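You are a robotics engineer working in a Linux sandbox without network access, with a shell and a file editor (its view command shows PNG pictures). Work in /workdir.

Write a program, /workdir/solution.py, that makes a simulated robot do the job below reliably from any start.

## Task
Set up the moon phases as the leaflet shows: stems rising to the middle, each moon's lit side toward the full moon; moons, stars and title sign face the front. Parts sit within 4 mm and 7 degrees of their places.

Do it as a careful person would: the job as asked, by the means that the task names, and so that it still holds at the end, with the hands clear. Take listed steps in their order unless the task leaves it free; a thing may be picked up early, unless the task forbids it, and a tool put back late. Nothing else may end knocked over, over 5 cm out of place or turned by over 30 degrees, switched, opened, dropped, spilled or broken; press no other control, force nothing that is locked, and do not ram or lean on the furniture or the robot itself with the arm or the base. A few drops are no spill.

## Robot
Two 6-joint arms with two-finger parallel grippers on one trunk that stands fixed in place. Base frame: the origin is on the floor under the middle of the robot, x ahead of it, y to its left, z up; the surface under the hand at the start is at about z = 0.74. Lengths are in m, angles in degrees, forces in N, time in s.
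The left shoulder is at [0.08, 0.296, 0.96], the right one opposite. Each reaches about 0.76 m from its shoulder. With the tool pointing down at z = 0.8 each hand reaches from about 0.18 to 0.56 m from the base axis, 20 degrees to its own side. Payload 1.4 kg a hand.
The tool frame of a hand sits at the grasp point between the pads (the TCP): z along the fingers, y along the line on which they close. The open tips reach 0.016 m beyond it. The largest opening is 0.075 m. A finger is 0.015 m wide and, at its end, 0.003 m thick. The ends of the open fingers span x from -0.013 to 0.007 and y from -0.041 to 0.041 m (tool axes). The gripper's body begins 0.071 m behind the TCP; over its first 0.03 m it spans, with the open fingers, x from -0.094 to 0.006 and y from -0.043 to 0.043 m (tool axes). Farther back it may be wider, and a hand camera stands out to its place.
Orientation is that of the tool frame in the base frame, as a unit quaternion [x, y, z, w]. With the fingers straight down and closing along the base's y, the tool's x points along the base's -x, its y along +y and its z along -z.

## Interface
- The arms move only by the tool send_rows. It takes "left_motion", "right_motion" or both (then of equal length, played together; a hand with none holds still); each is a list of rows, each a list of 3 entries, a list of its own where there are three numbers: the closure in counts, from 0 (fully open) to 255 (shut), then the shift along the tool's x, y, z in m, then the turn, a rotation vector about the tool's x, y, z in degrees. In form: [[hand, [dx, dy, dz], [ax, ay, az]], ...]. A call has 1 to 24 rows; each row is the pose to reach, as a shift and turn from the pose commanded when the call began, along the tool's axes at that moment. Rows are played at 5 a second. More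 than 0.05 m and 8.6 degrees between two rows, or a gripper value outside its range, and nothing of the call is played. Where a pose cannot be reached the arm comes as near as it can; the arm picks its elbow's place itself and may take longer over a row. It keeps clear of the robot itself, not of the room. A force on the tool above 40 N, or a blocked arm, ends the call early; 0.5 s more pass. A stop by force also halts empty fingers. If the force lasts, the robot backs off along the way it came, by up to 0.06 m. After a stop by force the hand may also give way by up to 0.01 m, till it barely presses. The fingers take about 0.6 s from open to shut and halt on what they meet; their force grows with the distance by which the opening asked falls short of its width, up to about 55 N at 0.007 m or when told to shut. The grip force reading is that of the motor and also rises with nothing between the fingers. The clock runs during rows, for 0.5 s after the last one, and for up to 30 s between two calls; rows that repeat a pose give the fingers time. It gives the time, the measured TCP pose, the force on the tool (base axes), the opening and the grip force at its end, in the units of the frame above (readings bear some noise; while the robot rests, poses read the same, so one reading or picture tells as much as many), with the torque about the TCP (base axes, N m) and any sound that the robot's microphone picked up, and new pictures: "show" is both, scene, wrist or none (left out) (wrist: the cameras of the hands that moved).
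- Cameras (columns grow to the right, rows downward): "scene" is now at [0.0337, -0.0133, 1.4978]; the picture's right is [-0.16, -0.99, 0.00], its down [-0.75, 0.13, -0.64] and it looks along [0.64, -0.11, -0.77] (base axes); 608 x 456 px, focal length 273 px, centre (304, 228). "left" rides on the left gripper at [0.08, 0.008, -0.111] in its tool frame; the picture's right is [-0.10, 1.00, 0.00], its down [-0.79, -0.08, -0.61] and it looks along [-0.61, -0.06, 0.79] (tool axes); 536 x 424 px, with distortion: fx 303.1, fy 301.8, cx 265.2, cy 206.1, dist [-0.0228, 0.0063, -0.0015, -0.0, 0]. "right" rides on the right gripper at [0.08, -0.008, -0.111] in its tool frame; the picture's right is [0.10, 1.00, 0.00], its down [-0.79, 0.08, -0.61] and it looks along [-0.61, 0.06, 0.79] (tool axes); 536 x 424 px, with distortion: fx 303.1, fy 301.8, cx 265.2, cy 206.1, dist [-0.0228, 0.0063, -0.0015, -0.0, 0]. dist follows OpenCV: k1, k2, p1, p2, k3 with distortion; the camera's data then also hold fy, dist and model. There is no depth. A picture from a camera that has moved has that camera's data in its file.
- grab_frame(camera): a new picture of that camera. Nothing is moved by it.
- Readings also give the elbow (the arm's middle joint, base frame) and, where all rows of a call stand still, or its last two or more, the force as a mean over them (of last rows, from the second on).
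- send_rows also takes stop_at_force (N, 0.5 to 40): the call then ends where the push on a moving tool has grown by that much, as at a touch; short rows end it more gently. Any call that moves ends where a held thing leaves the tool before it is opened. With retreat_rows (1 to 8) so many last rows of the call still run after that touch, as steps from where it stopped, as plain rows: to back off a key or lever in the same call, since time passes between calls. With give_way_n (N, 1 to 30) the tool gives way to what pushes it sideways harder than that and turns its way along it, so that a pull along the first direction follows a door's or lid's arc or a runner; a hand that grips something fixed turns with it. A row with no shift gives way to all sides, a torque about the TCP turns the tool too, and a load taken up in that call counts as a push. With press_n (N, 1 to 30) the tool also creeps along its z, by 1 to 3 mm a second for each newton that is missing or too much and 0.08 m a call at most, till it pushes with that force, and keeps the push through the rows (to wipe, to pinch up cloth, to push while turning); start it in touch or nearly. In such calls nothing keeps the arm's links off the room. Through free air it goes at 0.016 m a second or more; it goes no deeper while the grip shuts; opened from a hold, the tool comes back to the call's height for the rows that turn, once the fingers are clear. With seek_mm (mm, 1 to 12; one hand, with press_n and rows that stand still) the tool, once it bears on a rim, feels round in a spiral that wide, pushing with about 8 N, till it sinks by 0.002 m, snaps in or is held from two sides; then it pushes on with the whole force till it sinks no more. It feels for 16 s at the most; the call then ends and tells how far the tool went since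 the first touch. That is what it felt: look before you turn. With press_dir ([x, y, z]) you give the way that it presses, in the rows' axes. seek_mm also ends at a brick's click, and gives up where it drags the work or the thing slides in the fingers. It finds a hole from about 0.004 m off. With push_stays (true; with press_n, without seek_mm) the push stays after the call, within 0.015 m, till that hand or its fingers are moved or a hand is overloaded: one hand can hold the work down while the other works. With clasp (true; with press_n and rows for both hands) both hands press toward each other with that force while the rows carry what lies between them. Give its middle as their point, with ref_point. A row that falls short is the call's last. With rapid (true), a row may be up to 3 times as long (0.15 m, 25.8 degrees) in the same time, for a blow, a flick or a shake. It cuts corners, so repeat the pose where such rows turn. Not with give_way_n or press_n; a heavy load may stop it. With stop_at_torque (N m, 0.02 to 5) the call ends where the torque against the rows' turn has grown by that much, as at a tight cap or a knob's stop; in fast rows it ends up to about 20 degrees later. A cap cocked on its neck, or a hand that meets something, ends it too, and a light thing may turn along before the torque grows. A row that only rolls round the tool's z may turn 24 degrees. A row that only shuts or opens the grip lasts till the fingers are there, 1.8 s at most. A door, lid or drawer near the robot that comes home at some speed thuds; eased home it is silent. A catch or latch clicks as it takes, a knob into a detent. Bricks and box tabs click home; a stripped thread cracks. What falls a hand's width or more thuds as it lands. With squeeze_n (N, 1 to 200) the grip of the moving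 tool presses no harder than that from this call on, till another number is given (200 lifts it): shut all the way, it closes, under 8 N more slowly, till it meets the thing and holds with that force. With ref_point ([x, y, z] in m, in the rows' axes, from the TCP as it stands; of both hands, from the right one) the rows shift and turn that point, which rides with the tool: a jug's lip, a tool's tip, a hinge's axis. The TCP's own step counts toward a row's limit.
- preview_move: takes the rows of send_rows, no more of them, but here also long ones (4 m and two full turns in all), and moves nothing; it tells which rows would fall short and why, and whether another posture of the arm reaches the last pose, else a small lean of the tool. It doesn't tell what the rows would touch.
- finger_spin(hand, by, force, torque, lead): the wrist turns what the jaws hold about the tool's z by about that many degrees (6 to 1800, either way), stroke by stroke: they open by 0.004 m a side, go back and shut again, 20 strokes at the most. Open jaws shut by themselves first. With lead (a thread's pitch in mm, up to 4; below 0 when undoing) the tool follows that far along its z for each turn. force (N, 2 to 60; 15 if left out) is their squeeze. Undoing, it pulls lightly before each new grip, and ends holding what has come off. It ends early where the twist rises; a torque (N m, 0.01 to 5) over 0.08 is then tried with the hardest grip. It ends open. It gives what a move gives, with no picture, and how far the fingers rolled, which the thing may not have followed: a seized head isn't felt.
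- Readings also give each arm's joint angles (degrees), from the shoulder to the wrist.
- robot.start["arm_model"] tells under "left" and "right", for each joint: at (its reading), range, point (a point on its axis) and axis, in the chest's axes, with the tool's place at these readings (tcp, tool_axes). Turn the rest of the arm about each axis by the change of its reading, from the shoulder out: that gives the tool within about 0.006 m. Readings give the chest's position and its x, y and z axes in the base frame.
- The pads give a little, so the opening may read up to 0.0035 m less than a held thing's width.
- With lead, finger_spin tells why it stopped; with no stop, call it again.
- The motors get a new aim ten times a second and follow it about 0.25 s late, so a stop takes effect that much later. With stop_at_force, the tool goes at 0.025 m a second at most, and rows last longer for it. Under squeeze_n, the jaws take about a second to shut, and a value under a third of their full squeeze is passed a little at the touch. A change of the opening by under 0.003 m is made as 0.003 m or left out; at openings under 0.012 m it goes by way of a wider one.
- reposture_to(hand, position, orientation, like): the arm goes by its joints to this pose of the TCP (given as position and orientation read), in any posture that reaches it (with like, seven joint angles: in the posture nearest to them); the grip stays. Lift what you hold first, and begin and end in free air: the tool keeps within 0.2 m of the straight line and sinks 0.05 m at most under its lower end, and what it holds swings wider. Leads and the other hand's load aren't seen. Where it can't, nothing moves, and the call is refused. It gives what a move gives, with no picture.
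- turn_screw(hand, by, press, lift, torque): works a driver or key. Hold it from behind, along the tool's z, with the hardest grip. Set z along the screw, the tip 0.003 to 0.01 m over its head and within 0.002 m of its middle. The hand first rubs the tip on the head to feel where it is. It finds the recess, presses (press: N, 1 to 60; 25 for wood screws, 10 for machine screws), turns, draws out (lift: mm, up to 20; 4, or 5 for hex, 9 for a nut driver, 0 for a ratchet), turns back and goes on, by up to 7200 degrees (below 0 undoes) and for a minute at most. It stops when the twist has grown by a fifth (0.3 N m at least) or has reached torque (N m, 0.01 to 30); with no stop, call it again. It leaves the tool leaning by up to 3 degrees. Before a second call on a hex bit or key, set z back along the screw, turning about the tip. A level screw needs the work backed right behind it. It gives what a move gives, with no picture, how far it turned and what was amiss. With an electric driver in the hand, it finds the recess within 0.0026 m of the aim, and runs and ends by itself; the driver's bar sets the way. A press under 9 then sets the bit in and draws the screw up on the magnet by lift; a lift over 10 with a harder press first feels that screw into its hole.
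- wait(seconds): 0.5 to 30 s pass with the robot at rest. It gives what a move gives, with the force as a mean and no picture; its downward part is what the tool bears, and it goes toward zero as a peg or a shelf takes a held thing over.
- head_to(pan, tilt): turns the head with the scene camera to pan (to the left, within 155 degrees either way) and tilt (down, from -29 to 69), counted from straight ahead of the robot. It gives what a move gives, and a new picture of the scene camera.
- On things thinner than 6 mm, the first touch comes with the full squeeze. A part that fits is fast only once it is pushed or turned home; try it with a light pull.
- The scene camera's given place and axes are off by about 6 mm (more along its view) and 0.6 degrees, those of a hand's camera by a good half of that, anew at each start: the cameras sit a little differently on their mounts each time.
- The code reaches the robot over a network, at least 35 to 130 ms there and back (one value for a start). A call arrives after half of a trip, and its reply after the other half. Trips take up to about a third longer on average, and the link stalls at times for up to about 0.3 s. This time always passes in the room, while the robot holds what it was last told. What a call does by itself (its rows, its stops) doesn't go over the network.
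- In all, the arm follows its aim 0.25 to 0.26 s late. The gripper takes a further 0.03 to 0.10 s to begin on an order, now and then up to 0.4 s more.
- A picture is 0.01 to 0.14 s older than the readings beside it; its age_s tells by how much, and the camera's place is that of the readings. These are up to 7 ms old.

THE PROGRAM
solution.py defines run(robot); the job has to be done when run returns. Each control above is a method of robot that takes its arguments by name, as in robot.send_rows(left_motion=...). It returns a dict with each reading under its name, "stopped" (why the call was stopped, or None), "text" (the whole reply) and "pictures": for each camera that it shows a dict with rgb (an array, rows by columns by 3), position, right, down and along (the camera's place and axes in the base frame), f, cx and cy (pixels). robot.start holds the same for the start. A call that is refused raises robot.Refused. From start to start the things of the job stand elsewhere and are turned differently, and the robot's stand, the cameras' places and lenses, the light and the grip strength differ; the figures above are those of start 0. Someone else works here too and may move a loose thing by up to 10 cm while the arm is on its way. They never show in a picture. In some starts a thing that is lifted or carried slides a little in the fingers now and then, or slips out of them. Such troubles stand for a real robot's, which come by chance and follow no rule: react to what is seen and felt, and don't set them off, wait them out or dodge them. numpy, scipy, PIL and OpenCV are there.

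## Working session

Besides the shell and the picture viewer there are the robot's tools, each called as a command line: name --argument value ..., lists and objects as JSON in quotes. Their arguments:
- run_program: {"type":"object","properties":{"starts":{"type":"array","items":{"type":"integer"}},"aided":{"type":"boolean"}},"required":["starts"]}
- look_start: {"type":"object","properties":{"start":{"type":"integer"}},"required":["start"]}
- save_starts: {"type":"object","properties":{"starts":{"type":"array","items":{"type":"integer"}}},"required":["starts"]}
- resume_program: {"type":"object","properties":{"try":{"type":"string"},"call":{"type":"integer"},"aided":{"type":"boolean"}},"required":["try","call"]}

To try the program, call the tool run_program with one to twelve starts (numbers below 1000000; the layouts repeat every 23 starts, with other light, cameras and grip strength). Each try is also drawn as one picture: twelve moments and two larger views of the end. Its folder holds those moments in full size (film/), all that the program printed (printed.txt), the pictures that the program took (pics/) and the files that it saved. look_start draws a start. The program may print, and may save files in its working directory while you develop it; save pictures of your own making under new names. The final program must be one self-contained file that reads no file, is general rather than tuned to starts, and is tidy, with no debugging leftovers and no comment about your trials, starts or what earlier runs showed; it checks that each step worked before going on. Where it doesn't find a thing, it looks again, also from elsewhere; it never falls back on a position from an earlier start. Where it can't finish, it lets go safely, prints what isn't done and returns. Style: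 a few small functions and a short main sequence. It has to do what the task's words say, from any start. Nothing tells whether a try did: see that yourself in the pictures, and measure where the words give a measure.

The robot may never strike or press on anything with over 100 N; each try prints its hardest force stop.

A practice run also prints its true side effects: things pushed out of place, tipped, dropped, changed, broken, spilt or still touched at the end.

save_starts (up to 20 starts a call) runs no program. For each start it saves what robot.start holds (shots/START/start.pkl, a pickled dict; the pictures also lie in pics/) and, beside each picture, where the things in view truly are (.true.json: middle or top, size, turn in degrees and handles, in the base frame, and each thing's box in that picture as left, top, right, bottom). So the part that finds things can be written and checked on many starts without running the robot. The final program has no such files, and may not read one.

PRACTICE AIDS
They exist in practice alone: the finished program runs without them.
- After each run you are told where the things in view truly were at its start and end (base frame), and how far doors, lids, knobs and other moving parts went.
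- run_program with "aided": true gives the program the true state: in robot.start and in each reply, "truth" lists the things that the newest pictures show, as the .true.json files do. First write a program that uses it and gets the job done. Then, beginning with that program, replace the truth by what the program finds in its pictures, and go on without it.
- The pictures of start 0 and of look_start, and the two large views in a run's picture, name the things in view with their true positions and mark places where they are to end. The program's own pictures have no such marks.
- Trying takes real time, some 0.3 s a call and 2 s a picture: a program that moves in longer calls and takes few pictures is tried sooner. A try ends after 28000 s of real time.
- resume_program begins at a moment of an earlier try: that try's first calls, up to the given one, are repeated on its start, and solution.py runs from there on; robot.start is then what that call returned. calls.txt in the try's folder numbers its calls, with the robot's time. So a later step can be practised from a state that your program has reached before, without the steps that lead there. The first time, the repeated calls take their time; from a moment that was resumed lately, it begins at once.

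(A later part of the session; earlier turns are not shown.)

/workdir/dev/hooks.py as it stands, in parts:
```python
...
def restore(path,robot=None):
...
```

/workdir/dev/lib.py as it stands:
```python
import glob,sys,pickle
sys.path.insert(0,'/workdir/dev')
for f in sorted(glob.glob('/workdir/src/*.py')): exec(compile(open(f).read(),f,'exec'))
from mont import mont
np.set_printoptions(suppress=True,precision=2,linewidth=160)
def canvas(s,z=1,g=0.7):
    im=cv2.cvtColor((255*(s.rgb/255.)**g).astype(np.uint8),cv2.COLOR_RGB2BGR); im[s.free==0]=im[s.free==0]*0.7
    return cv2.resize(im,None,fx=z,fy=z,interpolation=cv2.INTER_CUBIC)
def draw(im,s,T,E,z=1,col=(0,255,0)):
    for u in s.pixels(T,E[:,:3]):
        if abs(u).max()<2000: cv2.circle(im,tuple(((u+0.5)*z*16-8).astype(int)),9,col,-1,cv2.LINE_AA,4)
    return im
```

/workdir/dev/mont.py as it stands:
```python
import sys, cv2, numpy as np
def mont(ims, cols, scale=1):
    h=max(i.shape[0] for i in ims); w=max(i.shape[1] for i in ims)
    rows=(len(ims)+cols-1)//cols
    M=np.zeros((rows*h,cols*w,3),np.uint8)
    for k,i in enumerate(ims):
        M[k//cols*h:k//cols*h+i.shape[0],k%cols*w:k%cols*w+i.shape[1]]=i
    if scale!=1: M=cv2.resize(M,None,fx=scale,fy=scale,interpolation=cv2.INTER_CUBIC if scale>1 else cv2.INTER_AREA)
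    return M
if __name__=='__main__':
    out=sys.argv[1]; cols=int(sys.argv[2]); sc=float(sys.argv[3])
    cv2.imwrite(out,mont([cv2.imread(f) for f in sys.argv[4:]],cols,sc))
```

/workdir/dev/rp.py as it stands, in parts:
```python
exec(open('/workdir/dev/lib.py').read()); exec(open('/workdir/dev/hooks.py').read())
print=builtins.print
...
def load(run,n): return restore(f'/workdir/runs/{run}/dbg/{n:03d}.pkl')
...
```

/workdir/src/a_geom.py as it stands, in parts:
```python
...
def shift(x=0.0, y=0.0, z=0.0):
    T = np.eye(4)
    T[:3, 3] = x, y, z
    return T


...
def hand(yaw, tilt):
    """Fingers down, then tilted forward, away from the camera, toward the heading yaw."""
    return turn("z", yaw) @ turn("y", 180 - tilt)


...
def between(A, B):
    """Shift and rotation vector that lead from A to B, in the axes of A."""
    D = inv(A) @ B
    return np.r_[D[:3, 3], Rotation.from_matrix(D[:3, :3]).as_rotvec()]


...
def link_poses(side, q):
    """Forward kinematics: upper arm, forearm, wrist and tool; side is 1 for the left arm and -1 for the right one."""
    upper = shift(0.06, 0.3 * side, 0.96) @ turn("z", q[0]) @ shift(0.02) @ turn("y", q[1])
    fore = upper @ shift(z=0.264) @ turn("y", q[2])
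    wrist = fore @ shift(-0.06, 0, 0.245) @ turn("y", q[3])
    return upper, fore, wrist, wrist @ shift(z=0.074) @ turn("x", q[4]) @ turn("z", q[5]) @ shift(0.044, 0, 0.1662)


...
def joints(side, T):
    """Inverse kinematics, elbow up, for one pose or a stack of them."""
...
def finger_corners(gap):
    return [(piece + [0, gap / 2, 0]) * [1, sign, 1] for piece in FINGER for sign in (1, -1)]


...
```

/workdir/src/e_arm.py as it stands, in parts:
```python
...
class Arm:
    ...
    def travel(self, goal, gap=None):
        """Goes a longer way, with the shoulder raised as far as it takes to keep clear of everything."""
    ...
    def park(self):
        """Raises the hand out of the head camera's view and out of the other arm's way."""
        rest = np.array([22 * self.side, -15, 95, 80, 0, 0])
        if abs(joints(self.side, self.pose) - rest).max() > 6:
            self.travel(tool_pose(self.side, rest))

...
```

```bash
cd /workdir; head -c 1200 runs/031*/printed.txt; echo; cat > solution.py <<'E'
exec(open('/workdir/dev/lib.py').read()); exec(open('/workdir/dev/hooks.py').read())
def run(robot):
    print=builtins.print
    job=Job(robot); arm=job.arms[1]; job.arms[0].park()
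    def ok(T):
        d=between(arm.aim,T); o=robot.preview_move(right_motion=[[0,d[:3].tolist(),np.degrees(d[3:]).tolist()]]); return o['text']
    arm.travel(shift(0.35,-0.15,0.95)@hand(50,20))
    print(ok(shift(0.35,-0.1,0.95)@hand(50,20)))
    print(ok(shift(0.1,0,0.95)@hand(50,20)))
    for yaw,tilt in ((0,0),(0,40),(70,10),(70,40),(100,40)):
      for y in (-0.1,0,0.1):
        out=[]
        for z in (0.8,0.86,0.92,1.0):
            lo,hi=0.08,0.4; why=''
            for _ in range(5):
                x=(lo+hi)/2; t=ok(shift(x,y,z)@hand(yaw,tilt))
                if 'short by' in t: lo=x; why=t
                else: hi=x
            T=shift(hi,y,z)@hand(yaw,tilt); L=link_poses(-1,joints(-1,T)); B=[np.c_[put(M,l[:,:3]),l[:,3]] for M,l in zip(L,LINK_BALLS)]
            H=np.vstack([put(T,np.vstack(finger_corners(OPEN))),B[3][:,:3]]); w=B[2][(B[2][:,0]-B[2][:,3]).argmin()]
            out.append(f"{hi:.2f}{'B' if 'body' in why else 'j'} h{(H[H[:,0].argmin()]*100).round().astype(int)} w{((w[:3]-[w[3],0,0])*100).round().astype(int)}")
        print(yaw,tilt,y,*out)
E
cat > /tmp/m.py <<'E'
exec(open('/workdir/dev/rp.py').read())
j=restore('/workdir/runs/033_start17/dbg/144.pkl'); j=restore(glob.glob('/workdir/runs/033_start17/dbg/lost*.pkl')[0])
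j=load('033_start17',143); a=j.arms[1]; p=j.arms[0].held
print(joints(-1,a.pose))
E
python /tmp/m.py; sed -n 396,400p runs/033_start17/calls.txt | cut -c1-200
```

```text
right hand would fall short: row 21, 22, 23 (row 21: the arm would meet the other arm; short by 0.011 m and 0.0 degrees; no clear posture reaches the last pose from here; it does with the tool turned by [12.0, -1.0, 9.0] degrees about the base axes)
stop [ 4.  0. 50.] [-1. -3. 50.] ['would fall short']
every row is in reach
free [32.  0.  0.] 
free [48. -0. 50.] 
free [47.  2.  7.] 
stop [12.  8. 50.] [ 6. 14. 50.] ['would fall short']
free [ 10. -11.   8.] 
free [84. -6. 50.] 
free [27. -9. 18.] 
free [61. -0. 46.] 
free [ 35. -13.   5.] 
free [72. -4. 50.] 
free [ 12. -11.  11.] 
stop [10. 11. 50.] [ 3.  9. 50.] ['would fall short']
free [15. -4. 18.] 
free [51. -9. 30.] 
free [9. 5. 5.] 
free [ 24. -13.  50.] 
free [26. -7. -1.] 
free [114.   4.  50.] 
free [ 20. -12.   1.] 
free [92. -1. 50.] 
free [36. -7. 14.] 
stop [ 4. 20. 50.] [-3. 14. 50.] ['would fall short']
free [31. -4. 10.] 
free [66. -5. 20.] 
free [26.  2.  2.] 
stop [10.  2. 50.] [ 5.  2. 50.] ['would fall short']
free [ 6. -8. 12.] 
stop [ 8.  8. 50.] [ 3.  3. 50.] ['would fall short']
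free [35. -5.  8.] 
stop [97.  5. 50.] [90.  5. 50.] ['would fall short']
free [31. -8. 18.] 
free [92. -4. 50.] 
free [26. -2.  
[-21.52 -14.75  94.94  80.02  -0.42  -0.58]
396 630.9 s send_rows
397 631.0 s grab_frame
398 639.7 s send_rows
399 640.9 s send_rows
400 641.7 s send_rows
```

run_program --starts '[17]' --aided true

```text
start 17: the program ran to its end; ended at 38 s after 304 calls; force stops 0; side effects: none; picture: runs/034_start17/film.png
truly, at the start (base frame, m): slate stand middle [0.284, 0.096, 0.753], turned -96.0 degrees; shortest stem middle [0.472, -0.322, 0.769], turned 85.0 degrees; crescent moon middle [0.439, 0.317, 0.783], turned -90.0 degrees; short stem middle [0.541, -0.272, 0.78], turned 85.0 degrees; half moon middle [0.556, 0.393, 0.783], turned 2.0 degrees; tall stem middle [0.597, -0.387, 0.791], turned 85.0 degrees; gibbous moon middle [0.366, 0.399, 0.783], turned 19.0 degrees; tallest stem middle [0.601, -0.332, 0.802], turned 85.0 degrees; full moon middle [0.498, 0.387, 0.783], turned -90.0 degrees; tall stem middle [0.532, -0.382, 0.791], turned 85.0 degrees; gibbous moon middle [0.499, 0.307, 0.783], turned 90.0 degrees; short stem middle [0.606, -0.278, 0.78], turned 85.0 degrees; half moon middle [0.379, 0.306, 0.783], turned 90.0 degrees; shortest stem middle [0.476, -0.267, 0.769], turned 85.0 degrees; crescent moon middle [0.429, 0.384, 0.783], turned 8.0 degrees; star pin middle [0.467, -0.376, 0.772], turned -95.0 degrees
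truly, at the end (base frame, m): slate stand middle [0.284, 0.096, 0.753], turned -96.0 degrees; crescent moon middle [0.439, 0.317, 0.783], turned -90.0 degrees; short stem middle [0.541, -0.272, 0.78], turned 85.0 degrees; half moon middle [0.556, 0.393, 0.783], turned 2.0 degrees; tall stem middle [0.597, -0.387, 0.791], turned 85.0 degrees; gibbous moon middle [0.366, 0.399, 0.783], turned 19.0 degrees; full moon middle [0.498, 0.387, 0.783], turned -90.0 degrees; tall stem middle [0.532, -0.382, 0.791], turned 85.0 degrees; gibbous moon middle [0.499, 0.307, 0.783], turned 90.0 degrees; half moon middle [0.379, 0.306, 0.783], turned 90.0 degrees; shortest stem middle [0.476, -0.267, 0.769], turned 85.0 degrees; crescent moon middle [0.429, 0.384, 0.783], turned 8.0 degrees; title sign middle [0.377, -0.113, 0.76], turned -96.0 degrees; slotted block middle [0.377, -0.113, 0.747], turned -96.0 degrees; stem rack middle [0.539, -0.327, 0.749], turned -95.0 degrees; leaflet middle [0.598, 0.017, 0.873], turned -110.0 degrees
every row is in reach
every row is in reach
0 0 -0.1 0.18B h[  7 -12  92] w[ 18 -10 100] 0.17B h[  6 -12 100] w[ 17 -10 106] 0.09j h[ -2 -12 106] w[  9 -10 112] 0.09j h[ -2 -12 114] w[  9 -10 120]
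0 0 0 0.18B h[ 7 -2 94] w[ 18   0 100] 0.18B h[  7  -2 100] w[ 18   0 106] 0.09j h[ -2  -2 106] w[  9   0 112] 0.09j h[ -2  -2 114] w[  9   0 120]
0 0 0.1 0.18B h[ 7  8 94] w[ 18  10 100] 0.18B h[  7   8 100] w[ 18  10 106] 0.09j h[ -2   8 106] w[  9  10 112] 0.40j h[ 24   2 110] w[ 35   4 116]
0 40 -0.1 0.33B h[ 16 -10 100] w[ 20 -11  98] 0.17B h[  0 -15 106] w[  5 -11 105] 0.10B h[ -7 -10 112] w[ -3  -3 107] 0.10B h[ -7 -10 120] w[ -3  -3 115]
0 40 0 0.33B h[ 16  -5 100] w[21 -1 99] 0.18B h[  1   0 106] w[  6   0 105] 0.15B h[ -2   0 112] w[  3   0 111] 0.14B h[ -3   0 120] w[  2   0 119]
0 40 0.1 0.33B h[ 16   5 100] w[21  9 99] 0.18B h[  1   5 106] w[  6  10 105] 0.09j h[ -8  10 112] w[ -3  17 107] 0.11j h[ -6  10 120] w[ -1  17 115]
70 10 -0.1 0.23B h[ 16 -21  92] w[ 19  -9 100] 0.21B h[ 14 -21  98] w[ 17  -9 106] 0.09j h[  2 -21 104] w[  5  -9 112] 0.09j h[  2 -21 112] w[  5  -9 120]
70 10 0 0.23B h[ 16 -11  92] w[ 19   1 100] 0.21B h[ 14 -11  98] w[ 17   1 106] 0.09j h[  2 -11 104] w[  5   1 112] 0.09j h[  2 -11 112] w[  5   1 120]
70 10 0.1 0.23B h[16 -1 92] w[ 19  11 100] 0.21B h[14 -1 98] w[ 17  11 106] 0.09j h[  2  -1 104] w[  5  11 112] 0.09j h[  2  -1 112] w[  5  11 120]
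70 40 -0.1 0.24B h[ 13 -24 100] w[ 16 -18  98] 0.21B h[ 10 -24 106] w[ 13 -18 104] 0.16B h[  5 -24 112] w[  8 -19 110] 0.09j h[ -2 -24 120] w[  2 -19 118]
70 40 0 0.24B h[ 13 -14 100] w[16 -9 98] 0.21B h[ 10 -14 106] w[ 13  -9 104] 0.09j h[ -2 -14 112] w[  2  -9 110] 0.09j h[ -2 -14 120] w[  2  -9 118]
70 40 0.1 0.24B h[ 13  -4 100] w[16  1 98] 0.21B h[ 10  -4 106] w[ 14   1 104] 0.09j h[ -2  -4 112] w[  2   1 110] 0.09j h[ -2  -4 120] w[  2   1 118]
100 40 -0.1 0.23B h[ 17 -11  89] w[ 19 -18  99] 0.21B h[ 15 -11  95] w[ 17 -18 105] 0.09j h[  3 -11 101] w[  5 -19 110] 0.09j h[  3 -11 109] w[  5 -19 118]
100 40 0 0.23B h[17 -1 89] w[19 -8 99] 0.21B h[15 -1 95] w[ 17  -9 104] 0.09j h[  3  -1 101] w[  6  -9 110] 0.09j h[  3  -1 109] w[  6  -9 118]
100 40 0.1 0.23B h[17  9 89] w[19  1 98] 0.21B h[15  9 95] w[ 17   1 104] 0.09j h[  3   9 101] w[  6   1 110] 0.09j h[  3   9 109] w[  6   1 118]
```

```bash
cd /workdir; wc -l src/*.py dev/*.py; cat src/a_geom.py src/b_vision.py src/c_things.py
```

```text
   195 src/a_geom.py
   227 src/b_vision.py
   195 src/c_things.py
    94 src/d_survey.py
    83 src/d_tmoons.py
   201 src/e_arm.py
   100 src/f_plan.py
    70 src/f_route.py
   400 src/g_steps.py
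    17 dev/b1.py
    16 dev/b2.py
    13 dev/b3.py
    29 dev/base.py
     8 dev/data.py
    69 dev/dry.py
     5 dev/dv.py
     4 dev/ed.py
    20 dev/fing.py
   132 dev/hooks.py
    17 dev/k2.py
    31 dev/kin.py
    12 dev/lib.py
    12 dev/mont.py
    11 dev/rh.py
    21 dev/rp.py
    11 dev/sol_resume_moons.py
     3 dev/sol_whole.py
    17 dev/t1.py
    11 dev/t10.py
    30 dev/t11.py
    18 dev/t12.py
    32 dev/t13.py
    13 dev/t14.py
    12 dev/t15.py
    15 dev/t16.py
     7 dev/t17.py
    17 dev/t18.py
    39 dev/t19.py
    34 dev/t2.py
     5 dev/t20.py
    23 dev/t3.py
    26 dev/t4.py
     9 dev/t5.py
    10 dev/t6.py
    13 dev/t7.py
    15 dev/t8.py
     7 dev/t9.py
    16 dev/top.py
     6 dev/truth.py
   118 dev/vis.py
    11 dev/vw.py
  2500 total
"""Sets up the moon-phase display: stems, moons, stars and title sign, in the order of the leaflet.

The head camera gives a map of the table. The hand cameras give exact poses by fitting edge models of the
things to their pictures. Every grip and every insertion is looked at, corrected and checked.
Poses are 4x4 matrices; a part's origin is its foot, z runs up, x along its width and -y to its front.
"""
import itertools
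from contextlib import suppress

import cv2
import numpy as np
from numpy.linalg import inv, norm
from scipy.optimize import linear_sum_assignment
from scipy.sparse import coo_matrix
from scipy.sparse.csgraph import dijkstra
from scipy.spatial import ConvexHull
from scipy.spatial.distance import cdist
from scipy.spatial.transform import Rotation

TABLE = 0.74
OPEN = 0.075
SPARE = 0.008


class Setback(Exception):
    """A step did not work out; the caller may look again and retry."""


# ---------------------------------------------------------------- poses

def shift(x=0.0, y=0.0, z=0.0):
    T = np.eye(4)
    T[:3, 3] = x, y, z
    return T


def turn(axis, degrees):
    i, j = {"x": (1, 2), "y": (2, 0), "z": (0, 1)}[axis]
    c, s = np.cos(np.radians(degrees)), np.sin(np.radians(degrees))
    T = np.eye(4)
    T[i, i], T[i, j], T[j, i], T[j, j] = c, -s, s, c
    return T


def pose(rotation, position):
    T = shift(*position)
    T[:3, :3] = rotation.as_matrix()
    return T


def upright(x, y, z, yaw):
    return shift(x, y, z) @ turn("z", yaw)


def hand(yaw, tilt):
    """Fingers down, then tilted forward, away from the camera, toward the heading yaw."""
    return turn("z", yaw) @ turn("y", 180 - tilt)


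def put(T, points):
    return np.asarray(points) @ T[:3, :3].T + T[:3, 3]


def nudge(step):
    T = shift(*step[:3])
    T[:3, :3] = cv2.Rodrigues(np.array(step[3:], float))[0]
    return T


def between(A, B):
    """Shift and rotation vector that lead from A to B, in the axes of A."""
    D = inv(A) @ B
    return np.r_[D[:3, 3], Rotation.from_matrix(D[:3, :3]).as_rotvec()]


def yaw_of(T):
    return np.degrees(np.arctan2(T[1, 0], T[0, 0]))


def lean_of(T):
    return np.degrees(np.arccos(np.clip(T[2, 2], -1, 1)))


def wrap(degrees, period=360):
    return (degrees + period / 2) % period - period / 2


def lattice(*axes):
    return np.stack(np.meshgrid(*axes, indexing="ij"), -1).reshape(-1, len(axes))


def span(low, high, step):
    return np.linspace(low, high, int(np.ceil(abs(high - low) / step - 1e-6)) + 1)


# ---------------------------------------------------------------- arm and gripper

JOINT_LOW = np.array([-145, -88, 14, -88, -88, -118])
JOINT_HIGH = np.array([145, 118, 165, 88, 88, 118])


def link_poses(side, q):
    """Forward kinematics: upper arm, forearm, wrist and tool; side is 1 for the left arm and -1 for the right one."""
    upper = shift(0.06, 0.3 * side, 0.96) @ turn("z", q[0]) @ shift(0.02) @ turn("y", q[1])
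    fore = upper @ shift(z=0.264) @ turn("y", q[2])
    wrist = fore @ shift(-0.06, 0, 0.245) @ turn("y", q[3])
    return upper, fore, wrist, wrist @ shift(z=0.074) @ turn("x", q[4]) @ turn("z", q[5]) @ shift(0.044, 0, 0.1662)


def tool_pose(side, q):
    return link_poses(side, q)[3]


def joints(side, T):
    """Inverse kinematics, elbow up, for one pose or a stack of them."""
    R = T[..., :3, :3]
    wrist = T[..., :3, 3] - R @ [0.044, 0, 0.1662] - [0.06, 0.3 * side, 0.96]
    heading = np.arctan2(wrist[..., 1], wrist[..., 0])
    c, s, z = np.cos(heading), np.sin(heading), R[..., 2]
    pitch = np.arctan2(z[..., 0] * c + z[..., 1] * s, z[..., 2]) % (2 * np.pi)
    swing = np.arcsin(np.clip(z[..., 0] * s - z[..., 1] * c, -1, 1))
    axis = np.stack([np.cos(pitch) * c, np.cos(pitch) * s, -np.sin(pitch)], -1)
    roll = np.arctan2(-(R[..., 1] * axis).sum(-1), (R[..., 0] * axis).sum(-1))
    out = np.hypot(wrist[..., 0], wrist[..., 1]) - 0.02 - 0.074 * np.sin(pitch)
    high = wrist[..., 2] - 0.074 * np.cos(pitch)
    upper, fore = 0.264, np.hypot(0.245, 0.06)
    bend = np.arccos(np.clip((out ** 2 + high ** 2 - upper ** 2 - fore ** 2) / (2 * upper * fore), -1, 1))
    shoulder = np.arctan2(out, high) - np.arctan2(fore * np.sin(bend), upper + fore * np.cos(bend))
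    elbow = bend + np.arctan2(0.06, 0.245)
    return np.degrees(np.stack([heading, shoulder, elbow, pitch - shoulder - elbow, swing, roll], -1))


def ease(side, T):
    """Degrees to the nearest joint limit; the stretched elbow counts as a wide limit."""
    q = joints(side, T)
    return np.minimum(np.minimum(q - JOINT_LOW, JOINT_HIGH - q).min(-1), (q[..., 2] - 30) / 2)


def prism(outline):
    """Corners of a finger piece, from (x, z, thickness) in mm."""
    return np.array([(x, y, z) for x, z, thick in outline for y in (0, thick)]) / 1000


FINGER = [prism([(7, 16, 3), (-4, 16, 3), (-33, -16, 8), (7, -16, 8)]),
          prism([(7, -16, 8), (-33, -16, 8), (-56, -40, 14), (7, -55, 25), (7, -71, 25), (-56, -71, 25)]),
          prism([(-56, -40, 14), (-94, -56, 14), (-94, -71, 14), (-56, -71, 25)])]
FINGER_OUTLINE = np.array([[(-6, -0.3, 13), (-36, 1.3, -19)], [(7, 2.4, 13), (7, 7.2, -14)],
                           [(7, 9.4, -19), (7, 19.9, -44)], [(7, 0.6, 13.1), (7, 2, 13.1)]]) / 1000
BODY = [lattice((-0.094, 0.006), (-0.043, 0.043), (-0.101, -0.071)),
        lattice((-0.094, 0.006), (-0.05, 0.05), (-0.26, -0.101)),
        lattice((0.064, 0.106), (-0.024, 0.024), (-0.14, -0.1)),
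        lattice((0.0, 0.08), (-0.02, 0.02), (-0.15, -0.115))]


def faces_of(corners):
    return np.unique(ConvexHull(corners).equations.round(6), axis=0)


FINGER_FACES, BODY_FACES = [faces_of(piece) for piece in FINGER], [faces_of(piece) for piece in BODY]
BODY_POINTS = np.vstack([lattice(*[span(a, b, 0.025) for a, b in zip(piece[0], piece[-1])]) for piece in BODY])


LINK_BALLS = [np.array([(0, 0, z, 0.048) for z in span(0.06, 0.264, 0.035)]),
              np.array([(-0.06, 0, z, 0.042) for z in span(0, 0.245, 0.03)] + [(-0.03, 0, 0.01, 0.055)]),
              np.array([(x, 0, z, 0.042) for x, z in ((0, 0.04), (0, 0.074), (-0.04, 0.074), (-0.07, 0.074), (-0.04, 0.035))]),
              np.c_[BODY_POINTS, np.zeros(len(BODY_POINTS))]]


def arm_gap(one, other):
    """The distance between two arms, each given by its side and its tool's pose, leaving out hand to hand."""
    balls = [[np.c_[put(M, link[:, :3]), link[:, 3]] for M, link in zip(link_poses(side, joints(side, T)), LINK_BALLS)]
             for side, T in (one, other)]
    pairs = [(np.vstack(a[:3]), np.vstack(b)) for a, b in (balls, balls[::-1])]
    return min((cdist(a[:, :3], b[:, :3]) - a[:, 3:] - b[:, 3]).min() for a, b in pairs)


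def finger_corners(gap):
    return [(piece + [0, gap / 2, 0]) * [1, sign, 1] for piece in FINGER for sign in (1, -1)]


def clearance(T, gap, cloud, load=None):
    """Distance from the gripper at T, and from the corners of its load, to the table and to a point cloud."""
    corners = np.vstack(finger_corners(gap) + BODY + ([] if load is None else [load]))
    room = min(put(T, corners)[:, 2].min() - TABLE, 0.05)
    P = put(inv(T), cloud)
    P = P[((P > corners.min(0) - 0.05) & (P < corners.max(0) + 0.05)).all(1)]
    if not len(P):
        return room
    folded = np.c_[P[:, 0], abs(P[:, 1]) - gap / 2, P[:, 2]]
    for points, solids in ((folded, FINGER_FACES), (P, BODY_FACES)):
        for faces in solids:
            room = min(room, (points @ faces[:, :3].T + faces[:, 3]).max(1).min())
    if load is not None:
        room = min(room, norm(P[:, None] - load[None], axis=2).min())
    return room


# ---------------------------------------------------------------- pictures and edge models

class Shot:
    """A picture with its camera's pose. free marks the pixels that nothing known hides, likely those where edges count."""

    def __init__(self, picture):
        axes = np.c_[picture["right"], picture["down"], picture["along"]]
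        self.camera = pose(Rotation.from_matrix(axes), picture["position"])
        self.focal = np.array([picture["f"], picture.get("fy", picture["f"])])
        self.centre = np.array([picture["cx"], picture["cy"]])
        self.lens = picture.get("dist", np.zeros(5))
        self.rgb = cv2.GaussianBlur(picture["rgb"].astype(np.float32), (0, 0), 0.7)
        self.free = np.pad(np.ones(np.array(self.rgb.shape[:2]) - 6, np.uint8), 3)
        self.likely = np.ones(self.free.shape, np.float32)

    def changed(self, **changes):
        other = object.__new__(Shot)
        other.__dict__.update(self.__dict__, **changes)
        return other

    def pixels(self, T, points):
        X = put(inv(self.camera) @ T, points)
        u = X[..., :2] / np.maximum(X[..., 2:], 0.01)
        x, y, r = u[..., :1], u[..., 1:], np.minimum((u * u).sum(-1, keepdims=True), 4)
        k1, k2, p1, p2 = self.lens[:4]
        skew = np.concatenate([2 * p1 * x * y + p2 * (r + 2 * x * x), p1 * (r + 2 * y * y) + 2 * p2 * x * y], -1)
        return np.clip((u * (1 + k1 * r + k2 * r * r) + skew) * self.focal + self.centre, -5000, 5000)

    def eye(self, T):
        return (inv(T) @ self.camera)[:3, 3]

    def without(self, T, solids):
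        """The same picture with the outlines of convex solids hidden."""
        other = self.changed(free=self.free.copy())
        for solid in solids:
            if put(inv(self.camera) @ T, solid)[:, 2].min() < 0.005:
                continue
            outline = cv2.convexHull(self.pixels(T, solid).round().astype(np.int32))
            cv2.fillConvexPoly(other.free, outline, 0)
            cv2.polylines(other.free, [outline], True, 0, 6)
        return other


def sample(image, pixels):
    rows = pixels.astype(np.float32).reshape(len(pixels), -1, 2)
    return cv2.remap(image, rows, None, cv2.INTER_LINEAR).reshape(pixels.shape[:-1] + image.shape[2:])


def tones(rgb):
    """Lightness and two colour ratios that do not change with shade: green to red and blue to green."""
    log = np.log(rgb + 8)
    return np.stack([log.mean(-1), log[..., 1] - log[..., 0], log[..., 2] - log[..., 1]], -1)


def line(a, b, step=0.003):
    """Edge points, each a position and a direction."""
    a, b = np.array(a, float), np.array(b, float)
    count = max(2, round(norm(b - a) / step))
    return np.c_[a + np.outer((np.arange(count) + 0.5) / count, b - a), np.tile((b - a) / norm(b - a), (count, 1))]


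def arc(centre, radius, degrees, u=(1, 0, 0), v=(0, 1, 0)):
    c, s = np.cos(np.radians(degrees))[:, None], np.sin(np.radians(degrees))[:, None]
    return np.c_[centre + radius * (c * u + s * v), c * v - s * u]


def hole(x, y, z, radius):
    return arc(np.array([x, y, z]), radius, np.arange(0, 360, 30))


def box(eye, size, step=0.005):
    """The visible edges of a box that stands on z = 0, but for the foot of a face that is seen edge on."""
    x, y, z = size[0] / 2, size[1] / 2, size[2]
    corners, ahead = [(-x, -y), (x, -y), (x, y), (-x, y)], [-y - eye[1], eye[0] - x, eye[1] - y, -x - eye[0]]
    edges = []
    for i in range(4):
        a, b = corners[i], corners[(i + 1) % 4]
        spacing = step * (norm(np.subtract(a, b)) / 0.15) ** 0.5
        foot = line([*a, 0], [*b, 0], spacing)
        apart = z * ahead[i] / np.hypot(ahead[i], eye[2]) / norm(foot[:, :3] - eye, axis=1)
        edges += [line([*a, z], [*b, z], spacing), foot[apart > 0.015]]
        if max(ahead[i], ahead[i - 1]) > 0:
            edges.append(line([*a, 0], [*a, z], step))
    return np.vstack(edges)


def rod(eye, radius, low, high, foot=False, top=False, step=0.003):
    """The outline of a cylinder round z."""
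    near = np.r_[eye[:2], 0] / norm(eye[:2])
    across, k = np.cross([0, 0, 1], near), min(radius / norm(eye[:2]), 1)
    sides = [radius * (k * near + sign * np.sqrt(1 - k * k) * across) for sign in (1, -1)]
    edges = [line(side + [0, 0, low], side + [0, 0, high], step) for side in sides]
    if foot:
        edges.append(arc(np.array([0, 0, low]), radius, span(-50, 50, 10), near, across))
    if top:
        edges.append(arc(np.array([0, 0, high]), radius, span(-50, 50, 20), -near, across))
    return np.vstack(edges)


def moved(T, edges):
    return np.c_[put(T, edges[:, :3]), edges[:, 3:] @ T[:3, :3].T]


def in_sight(points, eye, solids):
    """Which points have no solid, given as its pose and its faces, in their line of sight."""
    keep = np.ones(len(points), bool)
    for T, faces in solids:
        normals = faces[:, :3] @ T[:3, :3].T
        start = normals @ (eye - T[:3, 3]) + faces[:, 3]
        rate = (points - eye) @ normals.T + 1e-12
        cross = -start / rate
        keep &= np.where(rate < 0, cross, 0).max(1) > np.where(rate > 0, cross, 1).min(1).clip(max=0.995)
    return keep


def unhidden(edges, eye, solids):
    keep = in_sight(edges[:, :3], eye, solids)
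    return edges[keep] if keep.any() else edges[:1]


def edge_pixels(shot, T, edges):
    at = shot.pixels(T, edges[:, :3])
    along = shot.pixels(T, edges[:, :3] + 1e-4 * edges[:, 3:]) - at
    along /= norm(along, axis=1, keepdims=True) + 1e-12
    return at, along, np.c_[-along[:, 1], along[:, 0]]


def find_edges(shot, T, edges, reach):
    """For each model point the picture's edge next to it: its pixel, normal and weight, and what is in view."""
    at, along, across = edge_pixels(shot, T, edges)
    offsets = span(-reach - 1.5, reach + 1.5, 0.5)
    strip = at[:, None] + offsets[:, None] * across[:, None]
    profile = sum(sample(shot.rgb, strip + k * along[:, None]) for k in (-1.2, 0, 1.2)) / 3
    slope = norm((profile[:, 4:] - profile[:, :-4]) / (profile.mean(1, keepdims=True) + 12), axis=2) / 2
    offsets, middle = offsets[3:-3], slope[:, 1:-1]
    peaks = (middle >= slope[:, :-2]) & (middle > slope[:, 2:]) & (sample(shot.likely, strip[:, 3:-3]) > 0.5)
    merit = peaks * np.minimum(middle, 0.25) * np.exp(-(offsets / reach) ** 2)
    rows, best = np.arange(len(edges)), merit.argmax(1)
    a, b, c = (slope[rows, best + k] for k in range(3))
    offset = offsets[best] + np.clip(0.25 * (a - c) / np.minimum(a - 2 * b + c, -1e-9), -0.5, 0.5)
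    in_view = sample(shot.free, at[:, None])[:, 0] > 0
    weight = in_view * (merit.max(1) > 0) * np.clip((b - 0.025) / 0.06, 0, 1)
    return at + offset[:, None] * across, across, weight, in_view


def adjust(terms, spread, x, expected=0, reaches=(8, 5, 3, 2, 2)):
    """Refines shifts and turns x, off by about spread (m and degrees), till edge models lie on their pictures.

    A term is a picture, a model and the model's pose as a function of x. Also gives, for each term, how many
    of its points lie on edges and how many are in view.
    """
    stiffness = np.diag(2 / (spread * np.resize(np.repeat([1, np.pi / 180], 3), len(x))) ** 2)
    for reach in reaches:
        edges = [model(shot.eye(placed(x))) for shot, model, placed in terms]
        found = [find_edges(shot, placed(x), e, reach) for (shot, _, placed), e in zip(terms, edges)]
        weight = np.concatenate([f[2] for f in found])

        def misses(y):
            return [((shot.pixels(placed(y), e[:, :3]) - f[0]) * f[1]).sum(1)
                    for (shot, _, placed), e, f in zip(terms, edges, found)]
        miss = np.concatenate(misses(x))
        J = np.stack([np.concatenate(misses(x + step)) - miss for step in np.eye(len(x)) * 1e-5], 1) / 1e-5
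        for _ in range(4):
            w = weight / (1 + (miss / (0.4 * reach)) ** 2) ** 2
            step = -np.linalg.solve(J.T @ (J * w[:, None]) + stiffness, J.T @ (w * miss) + stiffness @ (x - expected))
            x, miss = x + step, miss + J @ step
    return x, np.array([((f[2] * (abs(miss) < 1)).sum(), f[3].sum()) for f, miss in zip(found, misses(x))])


def share(tally):
    return tally[..., 0] / np.maximum(tally[..., 1], 16)


def fit(views, model, T, spread, reaches=(8, 5, 3, 2, 2), start=None):
    """Refines the pose T of a model in some pictures; also gives the share of it that lies on edges."""
    terms = [(shot, model, lambda x: T @ nudge(x)) for shot in views]
    x, tally = adjust(terms, spread, between(T, T if start is None else start), 0, reaches)
    return T @ nudge(x), share(tally.sum(0))


def edge_maps(shot):
    """For eight directions, how much each pixel speaks for or against an edge."""
    log = np.log(cv2.GaussianBlur(shot.rgb, (0, 0), 1.0) + 12)
    gx, gy = cv2.Sobel(log, -1, 1, 0) / 8, cv2.Sobel(log, -1, 0, 1) / 8
    maps = np.stack([norm(gx * np.cos(a) + gy * np.sin(a), axis=2) for a in np.arange(8, dtype=np.float32) * np.pi / 8])
    maps = np.clip(maps - 0.7 * np.roll(maps, 4, 0), 0, 0.07) / 0.07 * shot.likely - 0.3
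    return np.stack([cv2.dilate(m, np.ones((3, 3))) for m in maps]) * shot.free


def edge_cells(shot, T, edges):
    """Where edge points fall in the edge maps: direction, row and column."""
    at, _, across = edge_pixels(shot, T, edges)
    return np.c_[(np.arctan2(across[:, 1], across[:, 0]) * 8 / np.pi).round() % 8, at[:, ::-1].round()].astype(int)


def votes(shot, edges, poses):
    """How well the edges lie on the picture's in each of many poses."""
    maps = edge_maps(shot)
    cells = edge_cells(shot, np.eye(4), np.vstack([moved(T, edges) for T in poses])).clip(0, np.array(maps.shape) - 1)
    return maps[tuple(cells.T)].reshape(len(poses), -1).sum(1)


def sweep(shot, model, T, reach, turns=(0,), zooms=(1,)):
    """Slides the model over the picture, up to reach pixels; gives the best pose for each turn and zoom."""
    maps = np.pad(edge_maps(shot), [(0, 0)] + [(2 * reach, 2 * reach)] * 2)
    edges, size, results = model(shot.eye(T)), 2 * reach + 1, []
    for angle, zoom in itertools.product(turns, zooms):
        M = turn("z", angle) @ inv(shot.camera) @ T
        M[:3, 3] /= zoom
        cells = edge_cells(shot, shot.camera @ M, edges) + [0, reach, reach]
        inside = ((cells >= 0) & (cells < np.array(maps.shape) - [0, 2 * reach, 2 * reach])).all(1)
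        if inside.any():
            total = sum(maps[k, v:v + size, u:u + size] for k, v, u in cells[inside])
            slide = np.array(np.unravel_index(total.argmax(), total.shape))[::-1] - reach
            M[:2, 3] += slide / shot.focal * np.median(put(M, edges[inside, :3])[:, 2])
            results.append((total.max(), shot.camera @ M))
    return [M for _, M in sorted(results, key=lambda r: -r[0])]


def search(shot, model, T, spread, reach, turns=(0,), zooms=(1,)):
    """The best of the fits that start from a sweep's best results, and from either side of the best of these."""
    def merit(result):
        return result[1] - 0.002 * norm(between(T, result[0])[:3] / spread[:3]) ** 2
    best = max([fit([shot], model, T, spread, start=M) for M in [T] + sweep(shot, model, T, reach, turns, zooms)[:4]], key=merit)
    return max([best] + [fit([shot], model, T, spread, (5, 3, 2, 2), best[0] @ shift(x)) for x in (-0.008, 0.008)], key=merit)


# ---------------------------------------------------------------- the things of the kit

class Thing:
    """Something that stands on the table, rests on another thing or rides in a hand."""
    lean = 0

    def __init__(self, name):
        self.name, self.on, self.local, self.stem = name, None, None, None

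    @property
    def pose(self):
        return self.local if self.on is None else self.on.pose @ self.local

    @property
    def known(self):
        return self.local is not None and getattr(self.on, "known", True)


class Board(Thing):
    """The stand, a rack or the slotted block; marks are the edges of its holes and slots."""

    def __init__(self, name, size, marks=()):
        super().__init__(name)
        self.size, self.marks = size, list(marks)
        self.points = lattice(*[span(-s / 2, s / 2, 0.008) for s in size[:2]], size[2:])

    def edges(self, eye):
        return np.vstack([box(eye, self.size)] + self.marks)


def cylinder(radius, low, high):
    return np.vstack([hole(0, 0, z, radius)[:, :3] for z in (low, high)])


def grips(width, heights, yaws, tilts, offsets=(0,)):
    """Ways to hold a part 10 mm behind the fingertips: the tool's pose in the part's frame, and the width."""
    return [(shift(x, 0, z) @ hand(yaw, tilt) @ shift(z=-0.006), width)
            for x, z, yaw, tilt in itertools.product(offsets, heights, yaws, tilts)]


class Stem(Thing):
    period, depth, play = 0, 0.018, [0.0003, 0.0003, 0.0003, 2, 2, 0.01]

    def __init__(self, length):
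        super().__init__(f"{length * 1000:.0f} mm stem")
        self.length = length
        self.points = lattice((-0.003, 0.003), (-0.003, 0.003), span(0, length, 0.005))
        self.solids = [cylinder(0.004, 0, length)]
        self.cores = [faces_of(cylinder(0.0032, 0.001, length - 0.001))]
        heights = [z for z in (length - 0.012, length - 0.028, length - 0.044) if z > 0.035]
        self.grips = grips(0.008, heights, [0], range(15, 61, 5))

    def edges(self, eye, low=0.0):
        return rod(eye, 0.004, low, self.length, foot=low == 0, top=True)


class Star(Thing):
    period, depth, middle, play = 180, 0.018, 0.040, [0.0003, 0.0003, 0.0003, 2, 2, 5]

    def __init__(self):
        super().__init__("star")
        angles, radii = np.radians(90 + 36 * np.arange(10)), np.tile([0.0158, 0.007], 5)
        self.outline = np.c_[radii * np.cos(angles), np.zeros(10), self.middle + radii * np.sin(angles)]
        self.solids = [np.vstack([self.outline + [0, y, 0] for y in (-0.004, 0.004)]),
                       cylinder(0.004, 0, 0.03)]
        self.cores = [faces_of(np.vstack([self.outline[np.array([1, 3, 5, 7, 9, tip])] * 0.9 + [0, y, self.middle / 10]
                                          for y in (-0.0035, 0.0035)])) for tip in range(0, 10, 2)]
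        self.cores.append(faces_of(cylinder(0.0032, 0.001, 0.03)))
        self.points = np.vstack([self.solids[0], lattice((-0.003, 0.003), (-0.003, 0.003), span(0, 0.03, 0.005))])
        self.grips = (grips(0.008, [self.middle + 0.002, self.middle + 0.007], (0, 180), range(0, 56, 5))
                      + grips(0.030, [self.middle + 0.005], (90, -90), range(15, 56, 5)))

    def edges(self, eye, low=0.0):
        near = np.array([0, 0.004 * np.sign(eye[1]), 0])
        edges = [rod(eye, 0.004, low, 0.029, foot=low == 0)]
        after = np.roll(self.outline, -1, 0)
        facing = (np.cross([0, 1, 0], after - self.outline) * (eye - after)).sum(1) > 0
        for i, (a, b) in enumerate(zip(self.outline, after)):
            edges.append(line(a + near, b + near, 0.002))
            if facing[i]:
                edges.append(line(a - near, b - near, 0.002))
            if facing[i] or facing[i - 1]:
                edges.append(line(a - near, a + near, 0.0015))
        edges = np.vstack(edges)
        on_pin = (abs(edges[:, 0]) < 0.004) & (abs(edges[:, 2] - 0.0325) < 0.003)
        return unhidden(edges[~on_pin], eye, [(np.eye(4), faces) for faces in self.cores])


class Moon(Thing):
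    """terminator is where the lit part begins, in radii along x: -1 for the full moon."""
    depth, middle, radius, play = 0.0125, 0.037, 0.022, [0.0015, 0.0015, 0.0003, 1.5, 2, 5]

    def __init__(self, name, terminator):
        super().__init__(name)
        self.terminator, self.period = terminator, 180 if terminator == -1 else 360
        rim = self.rim(np.arange(0, 360, 15), 0)[:, :3]
        self.solids = [np.vstack([rim + [0, y, 0] for y in (-0.0045, 0.0045)]),
                       cylinder(0.007, 0, 0.016)]
        self.cores = [faces_of(np.vstack([self.rim(np.arange(0, 360, 20), y, 0.0212)[:, :3] for y in (-0.0026, 0.0026)])),
                      faces_of(cylinder(0.0062, 0.0005, 0.016))]
        inner = lattice(span(-0.012, 0.012, 0.008), (-0.0045, 0.0045), self.middle + span(-0.012, 0.012, 0.008))
        self.points = np.vstack(self.solids + [inner])
        self.grips = (grips(0.009, [self.middle + 0.01, self.middle + 0.017], (0, 180), range(0, 56, 5))
                      + grips(0.044, [self.middle], (90, -90), range(15, 56, 5)))

    def rim(self, degrees, y, radius=radius):
        return arc(np.array([0, y, self.middle]), radius, degrees, v=(0, 0, 1))

    def edges(self, eye, low=0.0):
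        near, angles = np.sign(eye[1]), np.arange(-68, 249, 8)
        outward = np.c_[np.cos(np.radians(angles)), np.zeros(len(angles)), np.sin(np.radians(angles))]
        facing = outward @ (eye - [0, 0, self.middle]) > self.radius
        lit = (outward[:, 0] > 0) | (self.terminator == -1)
        edges = [rod(eye, 0.007, 0, 0.012, foot=True, step=0.002), self.rim(angles[facing], -0.003 * near),
                 self.rim(angles[facing == lit], 0.003 * near), self.rim(angles[lit & ~facing], 0.0045 * near, 0.0215)]
        if self.terminator > -1 and abs(eye[1]) > 0.15 * norm(eye):
            edges.append(self.rim(span(-60, 60, 10), 0.0045 * near, 0.0215) * [self.terminator, 1, 1, self.terminator, 1, 1])
        return unhidden(np.vstack(edges), eye, [(np.eye(4), faces) for faces in self.cores])


class Sign(Thing):
    """It goes in leaning to the front, so that the gripper's body clears the moons."""
    lean = 12
    period, depth, size, play = 360, 0.008, (0.1, 0.004, 0.028), [0.001, 0.0005, 0.0003, 3, 0.2, 0.5]

    def __init__(self):
        super().__init__("title sign")
        self.points = lattice(span(-0.05, 0.05, 0.005), (-0.002, 0.002), (0, 0.014, 0.028))
        self.solids = [lattice((-0.05, 0.05), (-0.002, 0.002), (0, 0.028))]
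        self.cores = [faces_of(lattice((-0.049, 0.049), (-0.0015, 0.0015), (0.001, 0.027)))]
        self.grips = grips(0.004, [0.027], (0, 180), range(0, 31, 5), (-0.02, 0, 0.02))

    def edges(self, eye, low=0.0):
        edges = box(eye, self.size, 0.003)
        return edges[edges[:, 2] >= low]


HOLE_Y, SLOT_Y, STAND_TOP = 0.010, -0.021, 0.026
STEMS = [(0.116, 0, (0, 1)), (0.094, 0.05, (1, 0)), (0.094, -0.05, (1, 1)), (0.072, 0.1, (-1, 0)),
         (0.072, -0.1, (-1, 1)), (0.05, 0.15, (0, -1)), (0.05, -0.15, (-1, -1))]
STARS = [(-0.195, (0, 0)), (0.195, (1, -1))]
MOONS = [("full moon", -1), ("gibbous moon", -0.5), ("half moon", 0), ("crescent moon", 0.5)]
# The robot's own plate and shoulders, and the room's door beside the table.
FIXTURES = [lattice((0.11, 0.135, 0.16), span(-0.42, 0.42, 0.015), (0.8, 0.85, 0.9)),
            *[hole(0.06, y, z, 0.07)[:, :3] for y in (-0.3, 0.3) for z in span(0.92, 1.1, 0.03)],
            lattice(span(0.0, 0.24, 0.03), [-0.53], span(0.75, 1.3, 0.03))]


class Kit:
    """All things and where they are believed to be. A part's place is its goal in the stand's frame."""

    def __init__(self):
        slot = [line((-0.0505, SLOT_Y + y, STAND_TOP), (0.0505, SLOT_Y + y, STAND_TOP), 0.005) for y in (-0.0023, 0.0023)]
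        slot += [line((x, SLOT_Y - 0.001, STAND_TOP), (x, SLOT_Y + 0.001, STAND_TOP), 0.0004) for x in (-0.0505, 0.0505)]
        holes = [hole(x, HOLE_Y, STAND_TOP - 0.0015, 0.0043) for x in [s[1] for s in STEMS] + [s[0] for s in STARS]]
        self.stand = Board("stand", (0.43, 0.064, STAND_TOP), slot + holes)
        self.stem_rack = Board("stem rack", (0.15, 0.185, 0.018), [
            hole(x, y - 0.0025, 0.0172, 0.0046) for x, y in lattice((-0.055, 0, 0.055), (-0.065, 0, 0.065))])
        self.moon_rack = Board("moon rack", (0.15, 0.22, 0.014))
        self.block = Board("slotted block", (0.12, 0.032, 0.014))
        self.leaflet = Thing("leaflet")
        self.boards = [self.stand, self.stem_rack, self.moon_rack, self.block]
        self.stems, self.stars, self.moons, self.sign = [], [], [], Sign()
        for length, x, cell in STEMS:
            self.stems.append(self.racked(Stem(length), x, cell))
            moon = Moon(*MOONS[round(abs(x) / 0.05)])
            moon.stem = self.stems[-1]
            moon.place = moon.stem.place @ upright(0, 0, length - Moon.depth, 180 * (x > 0))
            self.moons.append(moon)
        self.stars = [self.racked(Star(), x, cell) for x, cell in STARS]
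        self.sign.on, self.sign.local = self.block, shift(z=0.006)
        self.sign.place = shift(0, SLOT_Y, STAND_TOP - Sign.depth)
        self.parts = self.stems + self.moons + self.stars + [self.sign]

    def racked(self, part, x, cell):
        part.on, part.local = self.stem_rack, shift(0.055 * cell[0], 0.065 * cell[1] - 0.0025, 0.004)
        part.place = shift(x, HOLE_Y, STAND_TOP - part.depth)
        return part

    def model(self, board):
        """Edge model of a board with the parts that are on it."""
        parts = [p for p in self.parts if p.on is board]
        cores = [(p.local, faces) for p in parts for faces in p.cores]

        def edges(eye):
            found = [moved(p.local, p.edges(put(inv(p.local), eye), board.size[2] - p.local[2, 3] + 0.002)) for p in parts]
            return unhidden(np.vstack([board.edges(eye)] + found), eye, cores)
        return edges

    def cloud(self, *skip):
        """Points on all that a hand must keep clear of."""
        things = [t for t in self.boards + self.parts + [self.leaflet] if t not in skip and t.known]
        return np.vstack([put(t.pose, t.points) for t in things] + FIXTURES)
```

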